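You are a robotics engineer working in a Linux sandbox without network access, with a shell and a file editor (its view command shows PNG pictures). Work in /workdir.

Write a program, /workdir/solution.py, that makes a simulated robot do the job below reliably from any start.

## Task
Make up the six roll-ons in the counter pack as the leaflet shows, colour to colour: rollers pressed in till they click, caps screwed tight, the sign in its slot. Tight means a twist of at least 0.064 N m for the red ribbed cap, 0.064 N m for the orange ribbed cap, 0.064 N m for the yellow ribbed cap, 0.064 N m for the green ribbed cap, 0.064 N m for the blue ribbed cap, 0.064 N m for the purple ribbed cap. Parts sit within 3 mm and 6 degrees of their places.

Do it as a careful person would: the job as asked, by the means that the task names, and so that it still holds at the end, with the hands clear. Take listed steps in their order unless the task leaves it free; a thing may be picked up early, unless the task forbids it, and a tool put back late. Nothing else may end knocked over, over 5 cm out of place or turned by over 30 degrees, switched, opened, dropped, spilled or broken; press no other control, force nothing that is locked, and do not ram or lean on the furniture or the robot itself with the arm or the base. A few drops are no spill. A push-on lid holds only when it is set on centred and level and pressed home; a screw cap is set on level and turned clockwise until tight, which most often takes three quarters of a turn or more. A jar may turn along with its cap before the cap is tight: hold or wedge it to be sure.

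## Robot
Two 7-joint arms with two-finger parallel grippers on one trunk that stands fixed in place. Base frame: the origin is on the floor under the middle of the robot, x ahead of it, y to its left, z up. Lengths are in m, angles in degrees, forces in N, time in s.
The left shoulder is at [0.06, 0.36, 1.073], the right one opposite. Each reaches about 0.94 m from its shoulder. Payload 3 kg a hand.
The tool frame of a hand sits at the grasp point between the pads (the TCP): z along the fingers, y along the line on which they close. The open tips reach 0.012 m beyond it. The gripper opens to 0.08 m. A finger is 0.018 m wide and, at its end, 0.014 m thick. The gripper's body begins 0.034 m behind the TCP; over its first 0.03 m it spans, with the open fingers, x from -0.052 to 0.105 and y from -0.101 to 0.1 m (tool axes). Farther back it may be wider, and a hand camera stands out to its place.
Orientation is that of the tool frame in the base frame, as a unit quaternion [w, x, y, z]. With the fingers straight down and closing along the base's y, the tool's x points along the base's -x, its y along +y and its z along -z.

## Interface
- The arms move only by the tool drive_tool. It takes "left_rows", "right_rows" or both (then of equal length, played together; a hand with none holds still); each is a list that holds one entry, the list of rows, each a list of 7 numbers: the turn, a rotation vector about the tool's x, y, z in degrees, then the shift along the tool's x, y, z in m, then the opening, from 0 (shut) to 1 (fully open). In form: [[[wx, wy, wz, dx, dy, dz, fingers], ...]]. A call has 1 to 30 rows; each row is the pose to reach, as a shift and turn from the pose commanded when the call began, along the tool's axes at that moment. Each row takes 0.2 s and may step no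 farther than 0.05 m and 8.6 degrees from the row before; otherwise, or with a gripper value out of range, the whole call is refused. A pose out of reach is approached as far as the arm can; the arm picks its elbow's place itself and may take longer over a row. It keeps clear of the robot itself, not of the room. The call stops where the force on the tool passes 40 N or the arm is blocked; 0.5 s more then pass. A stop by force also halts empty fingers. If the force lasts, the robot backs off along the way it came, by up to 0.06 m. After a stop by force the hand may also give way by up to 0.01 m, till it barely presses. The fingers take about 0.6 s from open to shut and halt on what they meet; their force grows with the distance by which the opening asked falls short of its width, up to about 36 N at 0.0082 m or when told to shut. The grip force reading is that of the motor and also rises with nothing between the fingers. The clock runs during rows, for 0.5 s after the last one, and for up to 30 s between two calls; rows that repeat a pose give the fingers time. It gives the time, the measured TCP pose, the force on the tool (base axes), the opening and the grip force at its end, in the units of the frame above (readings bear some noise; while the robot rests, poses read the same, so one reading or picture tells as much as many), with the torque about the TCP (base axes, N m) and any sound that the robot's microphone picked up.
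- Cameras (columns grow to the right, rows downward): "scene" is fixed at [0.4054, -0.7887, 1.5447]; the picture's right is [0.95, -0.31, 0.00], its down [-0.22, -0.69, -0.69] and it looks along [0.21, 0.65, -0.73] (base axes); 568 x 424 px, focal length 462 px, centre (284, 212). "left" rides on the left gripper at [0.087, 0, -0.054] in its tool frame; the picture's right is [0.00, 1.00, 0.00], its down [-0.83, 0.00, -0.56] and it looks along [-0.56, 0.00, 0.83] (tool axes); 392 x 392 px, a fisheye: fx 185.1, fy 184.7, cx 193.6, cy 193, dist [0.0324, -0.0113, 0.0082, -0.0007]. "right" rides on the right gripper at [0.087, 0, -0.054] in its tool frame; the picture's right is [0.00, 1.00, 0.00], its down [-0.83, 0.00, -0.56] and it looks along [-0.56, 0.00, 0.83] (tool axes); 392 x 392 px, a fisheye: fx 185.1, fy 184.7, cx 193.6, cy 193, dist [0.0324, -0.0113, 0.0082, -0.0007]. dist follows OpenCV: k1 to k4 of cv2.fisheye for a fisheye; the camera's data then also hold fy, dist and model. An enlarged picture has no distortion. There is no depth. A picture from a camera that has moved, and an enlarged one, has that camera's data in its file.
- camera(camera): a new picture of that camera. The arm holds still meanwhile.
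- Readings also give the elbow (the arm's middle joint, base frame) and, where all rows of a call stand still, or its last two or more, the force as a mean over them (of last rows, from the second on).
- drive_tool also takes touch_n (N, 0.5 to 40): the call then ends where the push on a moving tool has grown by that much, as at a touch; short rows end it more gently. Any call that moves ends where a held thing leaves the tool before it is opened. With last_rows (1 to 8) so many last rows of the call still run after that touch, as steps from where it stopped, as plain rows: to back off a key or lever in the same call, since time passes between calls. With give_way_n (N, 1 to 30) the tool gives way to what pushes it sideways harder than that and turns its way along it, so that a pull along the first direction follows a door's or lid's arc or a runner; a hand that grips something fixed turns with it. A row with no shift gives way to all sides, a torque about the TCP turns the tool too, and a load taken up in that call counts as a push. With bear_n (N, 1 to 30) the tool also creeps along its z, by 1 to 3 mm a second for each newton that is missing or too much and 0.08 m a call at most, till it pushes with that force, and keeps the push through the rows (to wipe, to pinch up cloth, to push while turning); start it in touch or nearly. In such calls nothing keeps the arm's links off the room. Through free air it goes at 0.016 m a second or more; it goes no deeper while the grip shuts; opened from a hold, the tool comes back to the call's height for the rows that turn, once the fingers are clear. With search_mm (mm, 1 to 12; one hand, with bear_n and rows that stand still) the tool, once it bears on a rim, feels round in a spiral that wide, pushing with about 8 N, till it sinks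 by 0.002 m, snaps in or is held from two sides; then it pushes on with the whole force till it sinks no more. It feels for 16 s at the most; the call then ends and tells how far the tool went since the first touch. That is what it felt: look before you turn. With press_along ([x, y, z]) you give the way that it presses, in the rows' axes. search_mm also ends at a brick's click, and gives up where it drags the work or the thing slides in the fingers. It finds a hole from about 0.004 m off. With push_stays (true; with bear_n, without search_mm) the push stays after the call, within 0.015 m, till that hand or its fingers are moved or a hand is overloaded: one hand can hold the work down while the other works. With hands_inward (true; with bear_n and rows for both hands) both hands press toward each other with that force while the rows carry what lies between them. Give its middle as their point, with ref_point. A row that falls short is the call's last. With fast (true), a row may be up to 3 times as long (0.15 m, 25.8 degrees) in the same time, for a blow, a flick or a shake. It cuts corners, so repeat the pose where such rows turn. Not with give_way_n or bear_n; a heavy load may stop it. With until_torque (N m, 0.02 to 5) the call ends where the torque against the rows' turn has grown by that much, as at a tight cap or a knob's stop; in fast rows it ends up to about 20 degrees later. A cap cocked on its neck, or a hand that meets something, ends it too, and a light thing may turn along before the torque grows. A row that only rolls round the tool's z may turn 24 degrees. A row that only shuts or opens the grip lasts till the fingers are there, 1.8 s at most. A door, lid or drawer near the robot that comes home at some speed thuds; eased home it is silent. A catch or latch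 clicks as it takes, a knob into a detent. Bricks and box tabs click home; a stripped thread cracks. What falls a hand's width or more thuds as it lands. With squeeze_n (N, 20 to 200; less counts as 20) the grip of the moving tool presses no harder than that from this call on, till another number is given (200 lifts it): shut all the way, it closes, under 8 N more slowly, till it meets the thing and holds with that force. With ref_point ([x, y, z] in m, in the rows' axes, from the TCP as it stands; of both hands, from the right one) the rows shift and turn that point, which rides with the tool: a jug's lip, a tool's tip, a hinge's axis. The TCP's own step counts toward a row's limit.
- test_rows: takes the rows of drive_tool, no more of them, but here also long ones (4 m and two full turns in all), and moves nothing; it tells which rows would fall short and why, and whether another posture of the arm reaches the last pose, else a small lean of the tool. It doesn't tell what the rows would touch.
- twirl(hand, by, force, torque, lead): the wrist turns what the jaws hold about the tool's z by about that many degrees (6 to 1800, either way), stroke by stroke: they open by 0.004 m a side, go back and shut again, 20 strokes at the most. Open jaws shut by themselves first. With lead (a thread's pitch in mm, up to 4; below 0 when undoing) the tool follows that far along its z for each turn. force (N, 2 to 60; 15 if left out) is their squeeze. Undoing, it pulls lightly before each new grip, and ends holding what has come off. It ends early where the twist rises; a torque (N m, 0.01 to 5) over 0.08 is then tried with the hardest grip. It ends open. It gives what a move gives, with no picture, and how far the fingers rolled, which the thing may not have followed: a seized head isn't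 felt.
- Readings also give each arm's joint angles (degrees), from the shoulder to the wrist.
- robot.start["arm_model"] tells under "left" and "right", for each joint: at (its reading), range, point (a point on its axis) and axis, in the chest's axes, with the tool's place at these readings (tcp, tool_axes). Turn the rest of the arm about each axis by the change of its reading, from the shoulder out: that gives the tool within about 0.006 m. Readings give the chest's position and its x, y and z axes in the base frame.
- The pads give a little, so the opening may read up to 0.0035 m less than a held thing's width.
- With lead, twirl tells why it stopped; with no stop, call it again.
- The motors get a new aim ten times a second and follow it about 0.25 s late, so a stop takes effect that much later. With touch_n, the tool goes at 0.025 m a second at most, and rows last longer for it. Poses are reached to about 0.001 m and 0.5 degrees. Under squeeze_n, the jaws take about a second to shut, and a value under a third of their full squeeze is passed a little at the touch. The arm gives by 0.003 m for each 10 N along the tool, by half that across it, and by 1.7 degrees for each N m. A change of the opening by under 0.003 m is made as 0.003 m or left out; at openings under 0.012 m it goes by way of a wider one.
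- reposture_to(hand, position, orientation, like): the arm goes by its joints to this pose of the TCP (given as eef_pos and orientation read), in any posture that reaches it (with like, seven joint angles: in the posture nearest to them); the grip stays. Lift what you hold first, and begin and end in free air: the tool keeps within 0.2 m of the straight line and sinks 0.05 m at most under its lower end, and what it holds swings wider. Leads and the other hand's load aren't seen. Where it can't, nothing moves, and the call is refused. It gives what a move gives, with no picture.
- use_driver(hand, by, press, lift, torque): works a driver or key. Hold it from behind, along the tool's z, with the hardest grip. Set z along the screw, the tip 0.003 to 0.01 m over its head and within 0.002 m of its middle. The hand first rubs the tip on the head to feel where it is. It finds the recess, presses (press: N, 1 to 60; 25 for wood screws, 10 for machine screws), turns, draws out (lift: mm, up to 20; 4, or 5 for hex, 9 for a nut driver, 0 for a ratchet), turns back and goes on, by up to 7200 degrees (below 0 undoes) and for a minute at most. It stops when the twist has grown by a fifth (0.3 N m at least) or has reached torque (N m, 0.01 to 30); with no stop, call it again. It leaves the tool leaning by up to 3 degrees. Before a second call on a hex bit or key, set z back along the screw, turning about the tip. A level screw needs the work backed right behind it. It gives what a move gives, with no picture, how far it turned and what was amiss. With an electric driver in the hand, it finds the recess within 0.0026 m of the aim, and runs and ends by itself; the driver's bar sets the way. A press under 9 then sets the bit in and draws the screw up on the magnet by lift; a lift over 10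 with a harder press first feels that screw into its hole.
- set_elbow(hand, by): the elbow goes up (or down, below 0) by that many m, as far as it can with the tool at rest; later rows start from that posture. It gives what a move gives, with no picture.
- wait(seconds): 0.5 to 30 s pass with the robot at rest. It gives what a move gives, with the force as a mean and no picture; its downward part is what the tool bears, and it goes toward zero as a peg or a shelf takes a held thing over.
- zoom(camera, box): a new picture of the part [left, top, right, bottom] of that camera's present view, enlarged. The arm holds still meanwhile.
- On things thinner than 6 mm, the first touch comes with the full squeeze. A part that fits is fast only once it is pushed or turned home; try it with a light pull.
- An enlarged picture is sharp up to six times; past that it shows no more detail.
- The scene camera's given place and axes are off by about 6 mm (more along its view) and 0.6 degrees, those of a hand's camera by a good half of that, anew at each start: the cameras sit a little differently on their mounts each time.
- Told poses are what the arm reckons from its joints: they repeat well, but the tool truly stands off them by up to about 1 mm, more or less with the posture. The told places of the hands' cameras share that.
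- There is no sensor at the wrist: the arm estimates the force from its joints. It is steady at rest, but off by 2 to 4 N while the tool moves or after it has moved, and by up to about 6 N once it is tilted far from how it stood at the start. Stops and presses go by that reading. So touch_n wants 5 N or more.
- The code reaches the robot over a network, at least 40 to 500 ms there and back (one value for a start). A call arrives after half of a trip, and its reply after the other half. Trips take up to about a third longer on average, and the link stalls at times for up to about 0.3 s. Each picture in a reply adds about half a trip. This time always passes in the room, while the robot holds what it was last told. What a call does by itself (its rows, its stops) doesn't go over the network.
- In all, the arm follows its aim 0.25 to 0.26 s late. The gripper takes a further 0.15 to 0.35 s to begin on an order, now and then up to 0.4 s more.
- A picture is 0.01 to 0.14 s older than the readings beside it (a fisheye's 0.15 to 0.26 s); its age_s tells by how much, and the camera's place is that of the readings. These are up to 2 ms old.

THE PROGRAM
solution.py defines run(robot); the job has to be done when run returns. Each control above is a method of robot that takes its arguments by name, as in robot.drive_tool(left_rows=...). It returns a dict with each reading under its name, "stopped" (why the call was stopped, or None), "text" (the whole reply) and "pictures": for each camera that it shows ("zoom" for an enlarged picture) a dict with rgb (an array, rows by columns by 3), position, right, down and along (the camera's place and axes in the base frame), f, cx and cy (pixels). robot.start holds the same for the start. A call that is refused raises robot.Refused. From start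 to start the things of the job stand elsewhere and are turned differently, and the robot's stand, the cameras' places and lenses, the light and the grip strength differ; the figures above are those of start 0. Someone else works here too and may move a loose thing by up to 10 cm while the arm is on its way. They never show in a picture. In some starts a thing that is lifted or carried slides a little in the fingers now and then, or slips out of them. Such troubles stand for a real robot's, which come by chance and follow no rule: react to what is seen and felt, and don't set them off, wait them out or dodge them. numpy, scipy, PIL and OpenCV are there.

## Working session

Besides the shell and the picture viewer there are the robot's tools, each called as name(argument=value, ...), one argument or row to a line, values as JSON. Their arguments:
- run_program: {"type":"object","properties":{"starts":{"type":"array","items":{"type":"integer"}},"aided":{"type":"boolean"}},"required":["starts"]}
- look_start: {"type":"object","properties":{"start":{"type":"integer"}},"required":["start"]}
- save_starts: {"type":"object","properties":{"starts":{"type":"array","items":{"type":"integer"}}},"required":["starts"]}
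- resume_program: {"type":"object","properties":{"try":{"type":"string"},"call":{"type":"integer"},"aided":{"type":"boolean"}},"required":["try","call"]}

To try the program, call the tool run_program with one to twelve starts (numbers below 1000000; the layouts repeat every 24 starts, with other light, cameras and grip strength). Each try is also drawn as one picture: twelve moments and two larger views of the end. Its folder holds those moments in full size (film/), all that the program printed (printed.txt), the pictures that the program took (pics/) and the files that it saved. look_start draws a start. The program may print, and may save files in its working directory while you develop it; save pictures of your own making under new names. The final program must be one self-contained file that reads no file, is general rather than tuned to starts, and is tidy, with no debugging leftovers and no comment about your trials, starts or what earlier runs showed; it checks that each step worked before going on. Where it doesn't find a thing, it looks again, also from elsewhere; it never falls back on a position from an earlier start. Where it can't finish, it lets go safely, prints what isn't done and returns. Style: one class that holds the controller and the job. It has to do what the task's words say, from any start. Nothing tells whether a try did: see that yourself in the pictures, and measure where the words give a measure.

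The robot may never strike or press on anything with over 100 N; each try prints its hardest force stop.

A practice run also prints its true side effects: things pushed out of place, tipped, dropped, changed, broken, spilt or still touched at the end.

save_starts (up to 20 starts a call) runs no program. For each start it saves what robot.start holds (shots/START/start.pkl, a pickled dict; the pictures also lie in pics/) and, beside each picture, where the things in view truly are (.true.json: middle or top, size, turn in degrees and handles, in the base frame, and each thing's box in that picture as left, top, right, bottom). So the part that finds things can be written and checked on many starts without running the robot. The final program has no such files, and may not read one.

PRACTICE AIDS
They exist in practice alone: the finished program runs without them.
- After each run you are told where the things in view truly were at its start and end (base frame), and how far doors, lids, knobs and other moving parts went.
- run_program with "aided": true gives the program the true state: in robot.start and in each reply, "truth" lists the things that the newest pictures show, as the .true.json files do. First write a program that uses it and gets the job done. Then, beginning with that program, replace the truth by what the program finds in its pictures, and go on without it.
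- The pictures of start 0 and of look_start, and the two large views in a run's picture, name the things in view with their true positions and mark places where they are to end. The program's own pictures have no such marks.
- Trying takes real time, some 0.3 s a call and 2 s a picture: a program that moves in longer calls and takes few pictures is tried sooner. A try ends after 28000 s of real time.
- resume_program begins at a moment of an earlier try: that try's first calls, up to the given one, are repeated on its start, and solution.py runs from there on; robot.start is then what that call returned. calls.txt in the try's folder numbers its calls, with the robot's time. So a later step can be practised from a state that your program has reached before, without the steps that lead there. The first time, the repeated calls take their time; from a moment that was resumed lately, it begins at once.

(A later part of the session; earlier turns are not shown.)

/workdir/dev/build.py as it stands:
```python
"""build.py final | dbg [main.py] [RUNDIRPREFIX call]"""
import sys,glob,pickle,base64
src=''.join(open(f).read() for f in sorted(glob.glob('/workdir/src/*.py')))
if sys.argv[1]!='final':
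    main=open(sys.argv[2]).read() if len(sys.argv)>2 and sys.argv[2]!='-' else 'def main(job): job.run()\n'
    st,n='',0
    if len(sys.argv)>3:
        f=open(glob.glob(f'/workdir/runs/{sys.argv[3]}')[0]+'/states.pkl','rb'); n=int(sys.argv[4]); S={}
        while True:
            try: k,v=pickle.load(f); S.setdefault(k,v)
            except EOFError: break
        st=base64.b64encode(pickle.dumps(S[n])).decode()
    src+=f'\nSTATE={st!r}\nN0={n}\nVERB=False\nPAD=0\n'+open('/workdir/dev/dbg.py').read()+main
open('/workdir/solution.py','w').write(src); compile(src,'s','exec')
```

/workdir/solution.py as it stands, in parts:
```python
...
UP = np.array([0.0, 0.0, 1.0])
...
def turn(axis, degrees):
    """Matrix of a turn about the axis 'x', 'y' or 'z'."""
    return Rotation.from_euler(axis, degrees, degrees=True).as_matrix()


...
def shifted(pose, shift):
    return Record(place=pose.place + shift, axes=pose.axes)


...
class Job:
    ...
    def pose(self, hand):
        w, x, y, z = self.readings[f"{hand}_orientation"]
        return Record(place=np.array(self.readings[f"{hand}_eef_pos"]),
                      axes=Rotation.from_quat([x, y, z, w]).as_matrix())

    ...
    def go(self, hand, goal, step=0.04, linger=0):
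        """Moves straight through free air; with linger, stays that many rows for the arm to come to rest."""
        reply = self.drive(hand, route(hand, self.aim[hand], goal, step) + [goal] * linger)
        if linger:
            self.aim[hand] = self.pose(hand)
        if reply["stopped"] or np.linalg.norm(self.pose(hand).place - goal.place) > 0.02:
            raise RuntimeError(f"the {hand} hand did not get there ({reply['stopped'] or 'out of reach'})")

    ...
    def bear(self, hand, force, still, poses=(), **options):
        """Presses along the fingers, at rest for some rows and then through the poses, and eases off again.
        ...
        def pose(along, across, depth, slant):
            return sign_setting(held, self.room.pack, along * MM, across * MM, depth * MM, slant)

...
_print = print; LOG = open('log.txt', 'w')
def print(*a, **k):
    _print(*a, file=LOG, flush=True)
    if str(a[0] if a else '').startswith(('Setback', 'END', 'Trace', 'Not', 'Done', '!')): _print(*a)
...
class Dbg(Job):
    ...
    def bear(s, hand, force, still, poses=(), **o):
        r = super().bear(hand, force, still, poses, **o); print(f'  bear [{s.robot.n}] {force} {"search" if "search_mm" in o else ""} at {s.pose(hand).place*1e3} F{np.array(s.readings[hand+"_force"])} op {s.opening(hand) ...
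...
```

```bash
cd /workdir; cat > dev/m22.py <<'P'
def main(job):
    job.readings.update(job.robot.start); h='left'; job.aim[h]=job.pose(h); job.held[h]=None; job.width[h]=0
    job.go(h,shifted(job.aim[h],.001*UP),linger=4)
    thr={(f,d):v for f,v in ((2,.08),(17,.14),(30,.2)) for d in (1,-1)}; rec={k:[] for k in thr}
    for trial in range(16):
        for f in (2,17,30):
            for d in (1,-1):
                s=job.aim[h]; t=thr[f,d]
                r=job.bear(h,f,8,[Record(place=s.place,axes=s.axes@turn('z',d*a)) for a in np.arange(12,73,12)],until_torque=round(t,3))
                hit=bool(r['stopped']) and 'limit' not in r['stopped']
                turned=np.degrees(np.arccos(np.clip(s.axes[:,0]@job.pose(h).axes[:,0],-1,1)))
                if trial==0: print('!',f,d,str(r['stopped'])[:80],turned)
                rec[f,d].append((round(t,3),hit,round(turned)))
                thr[f,d]=max(.02,t+(1 if hit else -1)*(.025 if trial<4 else .012))
                job.go(h,Record(place=job.aim[h].place+.0007*UP,axes=s.axes@turn('z',d*72)),linger=3)
    for k,v in rec.items(): _print(k,'mean %.3f'%np.mean([x[0] for x in v[4:]]),' '.join(f"{x[0]*1e3:.0f}{'*%d'%x[2] if x[1] else ''}" for x in v))
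P
python3 dev/build.py dbg dev/m22.py '046_start39' 300 && sed -i 's/^N0=300/N0=306/' solution.py
```

```text
(no output)
```

resume_program(
  try="046_start39",
  call=306,
  aided=true,
)

```text
start 39: the program ran to its end; ended at 1284 s after 227 calls; force stops 0; side effects: ro bottle purple is still touched; picture: runs/051_start39/film.png
truly, at the start (base frame, m): counter pack middle [0.783, 0.155, 0.755], turned -174.0 degrees; red slim bottle middle [0.614, 0.497, 0.778], turned 46.0 degrees; orange slim bottle middle [0.629, 0.418, 0.778], turned -111.0 degrees; yellow slim bottle middle [0.743, 0.519, 0.778], turned -127.0 degrees; green slim bottle middle [0.805, 0.425, 0.778], turned 173.0 degrees; blue slim bottle middle [0.779, 0.271, 0.757], turned -15.0 degrees; purple slim bottle middle [0.702, 0.58, 0.772], turned -150.0 degrees; black sign middle [0.839, 0.422, 0.805], turned -84.0 degrees; roller plug middle [0.735, -0.077, 0.753], turned -29.0 degrees; red ribbed cap middle [0.652, -0.14, 0.757], turned 154.0 degrees; roller plug middle [0.792, -0.14, 0.753], turned 83.0 degrees; orange ribbed cap middle [0.815, -0.22, 0.757], turned 96.0 degrees; roller plug middle [0.652, -0.29, 0.753], turned 20.0 degrees; yellow ribbed cap middle [0.857, -0.163, 0.757], turned -175.0 degrees; roller plug middle [0.603, -0.244, 0.747], turned -71.0 degrees; green ribbed cap middle [0.92, -0.224, 0.751], turned -15.0 degrees
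truly, at the end (base frame, m): counter pack middle [0.774, 0.041, 0.755], turned -162.0 degrees; red slim bottle middle [0.838, 0.047, 0.778], turned -92.0 degrees; orange slim bottle middle [0.778, 0.029, 0.778], turned 112.0 degrees; yellow slim bottle middle [0.743, 0.519, 0.778], turned -127.0 degrees; green slim bottle middle [0.805, 0.425, 0.778], turned 173.0 degrees; blue slim bottle middle [0.779, 0.271, 0.757], turned -15.0 degrees; purple slim bottle middle [0.705, 0.057, 0.778], turned 63.0 degrees; black sign middle [0.839, 0.422, 0.805], turned -84.0 degrees; roller plug middle [0.736, -0.079, 0.753], turned -29.0 degrees; red ribbed cap middle [0.652, -0.142, 0.757], turned 154.0 degrees; roller plug middle [0.792, -0.142, 0.753], turned 83.0 degrees; orange ribbed cap middle [0.816, -0.221, 0.757], turned 97.0 degrees; roller plug middle [0.652, -0.292, 0.753], turned 20.0 degrees; yellow ribbed cap middle [0.857, -0.165, 0.757], turned -174.0 degrees; roller plug middle [0.603, -0.244, 0.747], turned -71.0 degrees; green ribbed cap middle [0.92, -0.224, 0.751], turned -15.0 degrees
! 2 1 stopped in row 11 (left hand): the torque grew by the amount asked; the commande 24.730297746077174
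! 2 -1 None 72.35700628081683
! 17 1 None 72.2501350257393
! 17 -1 None 72.2540123679628
! 30 1 stopped in row 11 (left hand): the torque grew by the amount asked; the commande 8.815089195337185
! 30 -1 stopped in row 11 (left hand): the torque grew by the amount asked; the commande 8.73683077549911
(2, 1) mean 0.130 80*25 105 80*9 105*6 130*28 142 130 118*4 130*4 142 130 118*6 130*17 142 130 118
(2, -1) mean 0.088 80 55 30*6 55*13 80*59 92*33 104 92*23 104 92 80*44 92 80 68*13 80*8 92
(17, 1) mean 0.178 140 115*26 140*54 165 140 128*0 140*4 152*4 164*31 176*31 188*12 200*3 212 200*38 212*32 224
(17, -1) mean 0.228 140 115*27 140*10 165*12 190*12 202*43 214*11 226*14 238*39 250 238 226*20 238 226*22 238*25 250
(30, 1) mean 0.266 200*9 225 200*70 225*32 250 238*23 250 238*30 250*5 262*22 274 262*66 274*5 286*18 298*49 310
(30, -1) mean 0.344 200*9 225*10 250*16 275*18 300*16 312*57 324*33 336*38 348*70 360 348*25 360 348*19 360*32 372 360*47
END 533 calls t 1284.2 cpu 1 done 2 fast 2 sign False
```

```bash
cd /workdir; export OMP_NUM_THREADS=1 OPENBLAS_NUM_THREADS=1; python3 dev/build.py dbg -; wc -l solution.py src/*.py; ls runs | tail -5
```

```text
  1993 solution.py
   347 src/1_head.py
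   286 src/2_find.py
   495 src/3_plan.py
   752 src/4_job.py
  3873 total
047_start39
048_start39
049_start39
050_start35
051_start39
```

```bash
cd /workdir; cat src/4_job.py | head -520
```

```text
class Job:
    """The controller and the job. A step that has not worked raises RuntimeError, and run() recovers."""

    def __init__(self, robot):
        self.robot, self.readings = robot, dict(robot.start)
        self.lens = {hand: robot.start["pictures"][hand] for hand in SIDE}
        self.aim = {hand: self.pose(hand) for hand in SIDE}
        self.width = dict.fromkeys(SIDE, FULL_OPENING)
        self.held = dict.fromkeys(SIDE)
        self.mount = {hand: np.zeros(6) for hand in SIDE}
        self.white = {hand: np.full(3, 190.0) for hand in SIDE}
        self.calibrated_at, self.room = None, None
        self.failures = []  # The poses of the grasps that have failed.
        self.tray_homes = {}  # Where the trays stood that were slid aside.
        self.done, self.fast = [], []  # (kind, hole) of the parts put in, and of those known to be home
        self.sign_in = False
        self.steps_left = 120

    # Moving

    def pose(self, hand):
        w, x, y, z = self.readings[f"{hand}_orientation"]
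        return Record(place=np.array(self.readings[f"{hand}_eef_pos"]),
                      axes=Rotation.from_quat([x, y, z, w]).as_matrix())

    def opening(self, hand):
        return self.readings[f"{hand}_opening"]

    def drive(self, hand, poses, **options):
        """Plays poses as rows. Returns the reply to the last call."""
        for first in range(0, len(poses), 30):
            start, chunk = self.aim[hand], poses[first:first + 30]
            rows = [[*Rotation.from_matrix(start.axes.T @ pose.axes).as_rotvec(degrees=True),
                     *local(start, pose.place), self.width[hand] / FULL_OPENING] for pose in chunk]
            reply = self.robot.drive_tool(**{f"{hand}_rows": [np.round(rows, 6).tolist()]}, **options)
            self.readings.update(reply)
            astray = reply["stopped"] or "out of reach" in reply["text"]
            self.aim[hand] = self.pose(hand) if astray or "bear_n" in options else chunk[-1]
            if astray:
                break
        for side, held in self.held.items():
            if held and self.opening(side) < held.grip / 2:
                self.held[side] = None
                raise RuntimeError(f"the {held.kind} slipped out of the fingers")
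        return reply

    def go(self, hand, goal, step=0.04, linger=0):
        """Moves straight through free air; with linger, stays that many rows for the arm to come to rest."""
        reply = self.drive(hand, route(hand, self.aim[hand], goal, step) + [goal] * linger)
        if linger:
            self.aim[hand] = self.pose(hand)
        if reply["stopped"] or np.linalg.norm(self.pose(hand).place - goal.place) > 0.02:
            raise RuntimeError(f"the {hand} hand did not get there ({reply['stopped'] or 'out of reach'})")

    def arrive(self, hand, goal, step=0.02):
        """Moves, comes to rest and takes out what error is left."""
        for _ in range(3):
            self.go(hand, goal, step, linger=6)
            pose = self.pose(hand)
            error, twist = np.linalg.norm(pose.place - goal.place), abs(pose.axes - goal.axes).max()
            if error < 0.25 * MM and twist < 0.004:
                return
        if error > 2 * MM:
            raise RuntimeError(f"the {hand} hand did not settle")

    def touch(self, hand, goal, force=7, step=3 * MM):
        """Moves slowly until something is felt. Returns how far short of the goal the hand is."""
        self.drive(hand, route(hand, self.aim[hand], goal, step), touch_n=force)
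        return np.linalg.norm(self.pose(hand).place - goal.place)

    def bear(self, hand, force, still, poses=(), **options):
        """Presses along the fingers, at rest for some rows and then through the poses, and eases off again.

        Returns the reply to the press.
        """
        reply = self.drive(hand, [self.aim[hand]] * still + list(poses), bear_n=force, **options)
        if not reply["stopped"]:
            fingers = self.aim[hand].axes[:, 2]
            push = min(-fingers @ self.readings[f"{hand}_force"], force)
            self.drive(hand, [shifted(self.aim[hand], -GIVE * max(push, 0) * fingers)] * 5)
            self.aim[hand] = self.pose(hand)
        return reply

    def grip(self, hand, width):
        self.width[hand] = min(width, FULL_OPENING)
        self.drive(hand, [self.aim[hand]])
        return self.opening(hand)

    def rise(self, hand, height):
        if height > self.aim[hand].place[2] + MM:
            self.go(hand, at_least(self.aim[hand], height), 0.025)

    def cruise_height(self, hand, goal):
        """The least height that the hand must keep for it and its load to clear everything on the way."""
        start, held, points = self.aim[hand], self.held[hand], obstacles(self.room)
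        tree = KDTree(points)

        def is_clear(pose):
            if headroom(self.room, pose, FULL_OPENING) < 0.02 or clearance(hand, pose, FULL_OPENING, points) < 0.015:
                return False
            load = load_points(pose, held)
            return not len(load) or (load[:, 2].min() > TRAY_RIM + 0.012 and tree.query(load)[0].min() > 0.012)

        for height in np.arange(0.785, 1.05, 0.015):
            first, last = at_least(start, height), at_least(goal, height)
            if all(map(is_clear, [first] + route(hand, first, last, 0.02))):
                break
        return height

    def travel(self, hand, goal, width=None, linger=0):
        """Goes up, across and down to a goal, and sets the opening on the way."""
        height = self.cruise_height(hand, goal)
        self.rise(hand, height)
        self.width[hand] = self.width[hand] if width is None else width
        if height > goal.place[2]:
            self.go(hand, at_least(goal, height))
        self.go(hand, goal, 0.025 if height > goal.place[2] else 0.04, linger)

    def park(self, hand):
        """Takes an empty hand off the table and gives its arm the usual posture."""
        goal = Record(place=PARK * [1, SIDE[hand], 1], axes=tool_axes(-45 * SIDE[hand]))
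        if np.linalg.norm(self.aim[hand].place - goal.place) > 0.03:
            self.rise(hand, 0.97)
            self.drive(hand, route(hand, self.aim[hand], goal, 0.048))
        if self.wound_up(hand, 25) or np.linalg.norm(self.aim[hand].place - goal.place) > 0.03:
            x, y, z, w = Rotation.from_matrix(goal.axes).as_quat()
            self.readings.update(self.robot.reposture_to(hand=hand, position=goal.place.tolist(),
                                                         orientation=[w, x, y, z], like=PARK_JOINTS))
            self.aim[hand] = self.pose(hand)

    def wound_up(self, hand, degrees):
        """Whether the upper arm has turned that far about itself."""
        return abs(self.readings[f"{hand}_joint angles"][2]) > degrees

    def take_turn(self, hand):
        """Clears the table of the other arm."""
        self.park(OTHER[hand])
        if self.wound_up(hand, 70) and not self.held[hand]:
            self.park(hand)

    # Looking

    def look(self, hand, point, half):
        """An enlarged picture of what lies within half a width of a point."""
        tool, lens = self.pose(hand), self.lens[hand]
        ray = (local(tool, point) - CAMERA_PLACE) @ CAMERA_AXES
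        aside = np.hypot(*ray[:2]) + 1e-9
        middle = [lens["cx"], lens["cy"]] + lens["f"] * np.arctan2(aside, ray[2]) * ray[:2] / aside
        span = lens["f"] * half / np.linalg.norm(ray)
        box = np.clip(np.r_[middle - span, middle + span], 0, len(lens["rgb"]))
        picture = self.robot.zoom(camera=hand, box=np.rint(box).astype(int).tolist())["pictures"]["zoom"]
        axes = Rotation.from_matrix(np.column_stack([picture[name] for name in ("right", "down", "along")])).as_matrix()
        shot = Record(hand=hand, rgb=np.asarray(picture["rgb"]), told_eye=np.array(picture["position"]), told_axes=axes,
                      f=picture["f"], centre=np.array([picture["cx"], picture["cy"]]), tool=tool,
                      scale=picture["f"] / np.linalg.norm(ray), width=self.opening(hand))
        develop(shot, self.mount[hand], self.white[hand])
        return shot

    def in_pack(self):
        return [seated(self.room.pack, kind, hole) for kind, hole in self.done]

    def survey(self):
        """Looks over the whole table with both hands and finds everything on it."""
        shots, eyes = [], SURVEY_EYES + np.random.default_rng(self.steps_left).uniform(-0.015, 0.015, (4, 3))
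        for hand, side in SIDE.items():
            self.take_turn(hand)
            self.rise(hand, 1.0)
            self.width[hand] = FULL_OPENING
            for eye in eyes:
                self.go(hand, camera_pose(eye * [1, side, 1], SURVEY_AIM * [1, side, 1]), linger=8)
                shots += [self.look(hand, tile * [1, side, 1], 0.145) for tile in SURVEY_TILES]
        pack = find_pack(shots)
        if pack is None:
            raise RuntimeError("the pack was not found")
        if self.calibrated_at is None or (not self.done and np.linalg.norm(pack.place - self.calibrated_at) > 0.02):
            pack = self.calibrate(pack, shots)
        room, near = find_furniture(shots), showing(shots, pack.place)
        room.done, room.failures, room.pack = self.done, self.failures, pack
        for _ in range(2):
            room.pack = fit_pack(room.pack, near, [seated(room.pack, *entry) for entry in self.done])[0]
        upright = slotted_sign(room.pack) if self.sign_in else upright_sign(room.trays["left"])
        room.sign = find_sign(showing(shots, upright.place), upright)
        for hole in range(6):
            if not is_capped(near, room, hole):
                self.forget("cap", hole)
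        wanted = [(kind, None if kind == "plug" else hole) for kind in SHAPES for hole in range(6)
                  if (kind, hole) not in self.done]
        room.parts = find_loose(shots, room, wanted)
        self.room = room

    def forget(self, kind, hole):
        """Notes that a part is not in its place, nor anything above it."""
        for entries in (self.done, self.fast):
            entries[:] = [entry for entry in entries if entry[1] != hole or SEAT[entry[0]] < SEAT[kind]]

    def calibrate(self, pack, survey):
        """Finds each camera's white and its true place on the hand from views of the pack."""
        room = find_furniture(survey)
        room.pack, room.done, room.parts = pack, [], []
        room.sign = upright_sign(room.trays["left"])
        self.room = room
        for hand in ("right", "left"):
            self.take_turn(hand)
            views = list(viewpoints(hand, pack.place, (0.18, 0.22, 0.27, 0.33), (10, 34, 55), obstacles(room)))
            shots = []
            for view in sorted(spread_out(views, 8), key=lambda view: attitude(hand, view.pose)[1]):
                self.travel(hand, view.pose, linger=8)
                shots.append(self.look(hand, pack.place, 0.11))
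            blank = placed(pack, lattice([-0.031, 0.031], [-0.04, -0.01, 0.02], [0]))
            tones = np.vstack([lookup(shot, shot.rgb.astype(float), blank, np.nan) for shot in shots])
            self.white[hand] = np.nanmedian(tones, 0) / CREAM
            afar = [shot for shot in survey if shot.hand == hand]
            for shot in shots + afar:
                develop(shot, self.mount[hand], self.white[hand])
            pack, mount, quality = fit_pack(pack, shots + showing(afar, pack.place), [], self.mount[hand])
            if np.sort(quality[:len(shots)])[1] < 0.5:
                raise RuntimeError("the views of the pack disagree")
            self.mount[hand] = mount
            for shot in afar:
                develop(shot, mount, self.white[hand])
        self.calibrated_at = pack.place
        return level_pose(*pack.place[:2], pack.yaw, PACK_TOP)

    def sight_pack(self, hand, above):
        """Goes to a pose above the pack and corrects the pack's pose. Returns whether it is much the same."""
        self.travel(hand, above, linger=8)
        held, old = self.held[hand], self.room.pack
        hiding = self.in_pack() + ([in_room(self.pose(hand), held)] if held and held.kind != "sign" else [])
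        pack, _, quality = fit_pack(old, [self.look(hand, old.place, 0.11)], hiding)
        if quality[0] < 0.5:
            pack = self.seek_pack(hand)
        self.room.pack = pack
        return np.linalg.norm(ring_rims(pack) - ring_rims(old), axis=-1).max() < 0.012

    def seek_pack(self, hand):
        """Finds the pack from higher up, somewhere near where it was."""
        place, shots = self.room.pack.place, []
        views = viewpoints(hand, place, (0.3, 0.36), (15, 30), obstacles(self.room))
        views = sorted(views, key=lambda view: abs(attitude(hand, view.pose)[1] - attitude(hand, self.aim[hand])[1]))
        for view in views[:8:7]:
            self.rise(hand, view.pose.place[2])
            self.go(hand, view.pose, linger=8)
            shots.append(self.look(hand, place, 0.18))
        pack = find_pack(shots)
        if pack is not None:
            for _ in range(2):
                pack, _, quality = fit_pack(pack, shots, [seated(pack, *entry) for entry in self.done])
            if quality.max() > 0.5:
                return pack
        raise RuntimeError("the pack is not where it was")

    def hover(self, hand, pose_for):
        """Stops above the pack until it is seen where it is expected. Returns the pose for the work there."""
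        for _ in range(3):
            pose = pose_for()
            if pose is None or ease(hand, pose) < 0.05:
                raise RuntimeError("the pack is out of reach")
            if self.sight_pack(hand, at_least(shifted(pose, 0.05 * UP), 0.885)):
                return pose
        raise RuntimeError("the pack keeps moving")

    def inspect(self, grasp):
        """Takes a close look at the part that is to be grasped and returns it as it is found."""
        hand, part, room, shots = grasp.hand, grasp.part, self.room, []
        self.take_turn(hand)
        for pose in view_pair(hand, part, room, grasp.pose):
            self.travel(hand, pose, FULL_OPENING, linger=8)
            shots.append(self.look(hand, part.centre, SHAPES[part.kind].half + 0.035))
        others = [other for other in room.parts if other is not part]
        found = [fit for fit in find_parts(part.kind, part.colour, shots, room)
                 if fit.quality > 0.4 and all(part_distance(other, fit.centre) > 0 for other in others)]
        if not found:
            raise RuntimeError(f"the {part.kind} is not where it was")
        fit = max(found, key=lambda fit: fit.quality - 10 * np.linalg.norm(fit.centre - part.centre))
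        if fit.kind == "plug":
            fit = refine_plug(fit, shots, room)
        room.parts = others + [fit]
        return fit

    # Handling

    def pick(self, grasp):
        """Takes a part. Returns the way that it is held: "fetch" if the grip is not the one that was meant."""
        hand, part = grasp.hand, grasp.part
        self.take_turn(hand)
        above = shifted(grasp.pose, max(skin(part)[:, 2].max() + 0.025 - grasp.pose.place[2], 0.03) * UP)
        self.travel(hand, above, grasp.width)
        self.arrive(hand, above)
        shot = self.look(hand, part.centre, SHAPES[part.kind].half + 0.015)
        marks, sign = core(part), self.room.sign
        if in_view(shot, marks, sign).mean() > 0.6 and coverage([shot], label_of(part), marks, sign) < 0.3:
            raise RuntimeError(f"the {part.kind} has moved")
        if self.touch(hand, grasp.pose, 8) > 4 * MM:
            raise RuntimeError(f"the fingers met something beside the {part.kind}")
        self.room.parts = [other for other in self.room.parts if other is not part]
        self.close_on(hand, grasp.held, *OPENINGS[part.kind]["fetch"])
        self.rise(hand, above.place[2])
        least, most = OPENINGS[part.kind][grasp.way]
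        return grasp.way if least * MM < self.opening(hand) < most * MM else "fetch"

    def attempt(self, step, grasp):
        """Does a step of a grasp. If it fails, other grasps are preferred from then on."""
        try:
            return step(grasp)
        except RuntimeError:
            self.failures.append(grasp.pose)
            raise

    def close_on(self, hand, held, least, most):
        """Shuts the fingers on a thing and checks its width."""
        width = self.width[hand]
        opening = self.grip(hand, 0)
        if not least * MM < opening < most * MM:
            self.grip(hand, width)
            raise RuntimeError(f"the grip on the {held.kind} reads {opening / MM:.1f} mm")
        self.held[hand] = Record(**{**vars(held), "grip": opening})

    def release(self, hand, gap=5 * MM, rock=False):
        """Opens the fingers by a gap on each side. A cap that is seen to cling to one of them is gripped anew."""
        held, self.held[hand], width = self.held[hand], None, self.opening(hand) + 2 * gap
        for tries_left in (3, 2, 1, 0):
            self.grip(hand, width)
            self.drive(hand, [self.aim[hand]] * 2 + (self.rocking(hand) if rock else []) + [self.aim[hand]] * 2)
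            if not (tries_left and held and held.kind == "cap" and self.clings(hand, held, gap)):
                return
            self.grip(hand, 0)

    def rocking(self, hand):
        """Poses that rock the open hand both ways, where there is room: that pries off a part that clings."""
        middle, width, points, poses = self.aim[hand], self.width[hand], obstacles(self.room), []
        for angle in (ROCKING, -ROCKING):
            pose = Record(place=middle.place, axes=middle.axes @ turn("x", angle))
            if min(headroom(self.room, pose, width), clearance(hand, pose, width, points, hollow=True)) > MM:
                poses += [pose, pose, pose, middle]
        return poses

    def withdraw(self, hand, height):
        """Rises from a part that was let go, and shuts the fingers to be sure that it has not come along."""
        down = self.aim[hand]
        for _ in range(4):
            self.rise(hand, height)
            if self.grip(hand, 0) < 3 * MM:
                return
            self.touch(hand, down)
            self.release(hand, rock=True)
        raise RuntimeError("a part clings to a finger")

    def clings(self, hand, held, gap):
        """Whether a part has followed one of the fingers as they opened."""
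        pose = self.pose(hand)
        part = in_room(pose, held)
        places = core(part) + np.array([0, -gap, gap])[:, None, None] * pose.axes[:, 1]
        free, *aside = coverage([self.look(hand, part.centre, 0.03)], label_of(part), places, None)
        return max(aside) > free + 0.03

    def hand_over(self, giver):
        """The other hand takes the held part by its top."""
        taker, held, poses = OTHER[giver], self.held[giver], meeting(self.room)
        aside = {hand: np.array([0, 0.11 * side, 0]) for hand, side in SIDE.items()}
        self.travel(giver, shifted(poses[giver], aside[giver]))
        self.travel(taker, shifted(poses[taker], aside[taker]), 2 * SHAPES[held.kind].radius + 0.012)
        self.arrive(giver, poses[giver], 0.03)
        taken = taken_over(held)
        goal = carrying(taken, poses[taker].axes, placed(self.pose(giver), held.centre))
        ready = shifted(goal, -0.035 * goal.axes[:, 2])
        try:
            self.arrive(taker, ready, 0.03)
            if self.touch(taker, goal) > 4 * MM:
                raise RuntimeError("the hands met")
            self.close_on(taker, taken, *OPENINGS[held.kind]["direct"])
            self.release(giver)
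        finally:
            leaving = giver if self.held[taker] else taker
            back = shifted(self.aim[leaving], -0.05 * self.aim[leaving].axes[:, 2])
            self.go(leaving, back, 0.015)
            self.go(leaving, shifted(back, aside[leaving]))
            self.park(leaving)
        return taker

    def hole_for(self, part):
        if part.kind != "plug":
            return part.colour
        holes = [hole for hole in range(6) if ("plug", hole) not in self.done]
        return min(holes, key=lambda hole: placed(self.room.pack, HOLES[hole])[1], default=0)

    def set_down(self, hand):
        """Leaves the held part in the open, so that it can be taken in a better way."""
        held, room, options = self.held[hand], self.room, []
        hole = self.hole_for(held)
        self.take_turn(hand)
        for pose in islice(resting_places(hand, held, hole, self.aim[hand].place, room), 100):
            grasp = best_grasp(at_rest(in_room(pose, held), room), hole, room, fetch=False)
            options.append((grasp.merit if grasp else -99, pose))
            if options[-1][0] > 0.5:
                break
        if not options:
            raise RuntimeError(f"there is no room to set the {held.kind} down")
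        pose = max(options, key=lambda option: option[0])[1]
        self.travel(hand, shifted(pose, 0.012 * UP), linger=4)
        self.touch(hand, pose, 6)
        self.release(hand)
        self.withdraw(hand, max(pose.place[2] + 0.04, skin(in_room(pose, held))[:, 2].max() + 0.025))
        room.parts.append(at_rest(in_room(pose, held), room))

    def put_sign_back(self):
        home = self.held["left"].home
        self.travel("left", at_least(home, 0.9))
        self.arrive("left", shifted(home, 0.025 * UP))
        self.touch("left", home)
        self.release("left", 6 * MM)
        self.rise("left", home.place[2] + 0.04)

    def free_hands(self):
        """Sets down what the hands hold and parks them."""
        for hand in sorted(SIDE, key=lambda hand: self.held[hand] is None):
            self.go(hand, self.aim[hand], linger=4)
            if self.held[hand]:
                self.put_sign_back() if self.held[hand].kind == "sign" else self.set_down(hand)
            self.park(hand)

    def drag(self, hold, shift, thickness):
        """Grips a loose thing where it is that thick and draws it along."""
        hand = hold.hand
        self.take_turn(hand)
        self.travel(hand, shifted(hold.pose, 0.045 * UP), hold.width, linger=4)
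        if self.touch(hand, hold.pose, 8) > 4 * MM:
            raise RuntimeError("the fingers met something beside their hold")
        self.close_on(hand, Record(kind="hold"), thickness / MM - 4, thickness / MM + 3)
        self.touch(hand, shifted(self.aim[hand], shift), 15, 2 * MM)
        self.release(hand, rock=True)
        self.withdraw(hand, hold.pose.place[2] + 0.05)

    def wipe(self, hold, shift):
        """Presses the fingertips on a loose thing's top and draws it along."""
        hand = hold.hand
        self.take_turn(hand)
        self.travel(hand, hold.pose, hold.width, linger=4)
        if self.touch(hand, shifted(hold.pose, -0.013 * UP)) < MM:
            raise RuntimeError("the fingertips met nothing")
        pressing = shifted(self.pose(hand), -12 * GIVE * UP)
        self.drive(hand, route(hand, self.aim[hand], pressing, 2 * MM))
        self.touch(hand, shifted(pressing, shift), 15, 2 * MM)
        self.rise(hand, self.aim[hand].place[2] + 0.035)

    def slide_tray(self, side, shift):
        hold = tray_hold(self.room, side, shift)
        if hold is None:
            raise RuntimeError("there is no hold on the tray")
        self.tray_homes.setdefault(side, self.room.trays[side].place)
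        self.drag(hold, shift, 2 * FITTINGS[side][0][1])
        self.survey()

    def return_trays(self):
        for side, home in self.tray_homes.items():
            for _ in range(3):
                tray = self.room.trays[side]
                points = obstacles(self.room, tray, *riders(self.room, side))
                shifts = [share * (home - tray.place) for share in (1, 0.8, 0.6, 0.4)]
                shift = next((shift for shift in shifts if is_free(tray, TRAY_HALF, shift, points)), 0)
                if np.linalg.norm(shift) > 0.02:
                    self.slide_tray(side, shift)

    def pack_slide(self):
        """The hold and the shift that take the pack to where the hands work well on it, or None if it may stay.

        Once it is in use it is moved only if it must be.
        """
        pack = self.room.pack
        farthest = reach("left", placed(pack, np.vstack([HOLES, SLOT]))).max()
        is_free_to_turn = crowding(self.room, placed(pack, HOLES)) < 0.008
        if self.done and is_free_to_turn and farthest < UPRIGHT_REACH:
            return None
        shift = pack_shift(self.room)
        length = np.linalg.norm(shift)
        if length < (0.035 if is_free_to_turn and farthest < EASY_REACH + 0.008 else MM):
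            return None
        shift = shift if self.done else shift / np.ceil(length / LONGEST_WIPE)
        hold = pack_hold(self.room, shift)
        return hold and (hold, shift)

    def bring_pack_near(self):
        start = self.room.pack
        for hold, shift in islice(iter(self.pack_slide, None), 7):
            self.drag(hold, shift, 2 * SHAPES["bottle"].radius) if self.done else self.wipe(hold, shift)
            self.room.pack = level_pose(*(self.room.pack.place + shift)[:2], self.room.pack.yaw, PACK_TOP)
            self.room.pack = self.seek_pack(hold.hand)
        if self.room.pack is not start:
            self.survey()

    # The job

    def put_in(self, hand, hole):
        """Sets the held part into or onto its place in the pack."""
        held = self.held[hand]
        kind, entry = held.kind, ENTRY[held.kind]
        for _ in range(3):
            axes = self.hover(hand, lambda: setting(hand, held, hole, self.room)).axes
            goal = carrying(held, axes, seated(self.room.pack, kind, hole).centre + PROUD[kind] * UP)
            self.arrive(hand, shifted(goal, (entry + 5 * MM) * UP))
            proud = self.lower_in(hand, goal, entry)
            if proud < -6 * MM:
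                self.forget("bottle", hole)
                raise RuntimeError(f"the {kind} met nothing at the {COLOURS[hole]} hole")
            if proud < entry / 2:
                self.release(hand, rock=True)
                self.withdraw(hand, max(goal.place[2] + 0.03, TOP[kind] + 0.022))
                self.done.append((kind, hole))
                return
        raise RuntimeError(f"the {kind} does not go in")

    def lower_in(self, hand, goal, entry):
        """Lowers the held part by touch, feeling round if it meets a rim. Returns how far above the goal it stops."""
        spare = 8 * MM
        deepest = shifted(goal, -spare * UP)
        if self.touch(hand, deepest) > spare + entry / 2:
            self.bear(hand, 10, 2, search_mm=4, press_along=(-UP @ goal.axes).tolist())
            self.touch(hand, shifted(self.aim[hand], (deepest.place[2] - self.aim[hand].place[2]) * UP))
        return self.pose(hand).place[2] - goal.place[2]
```

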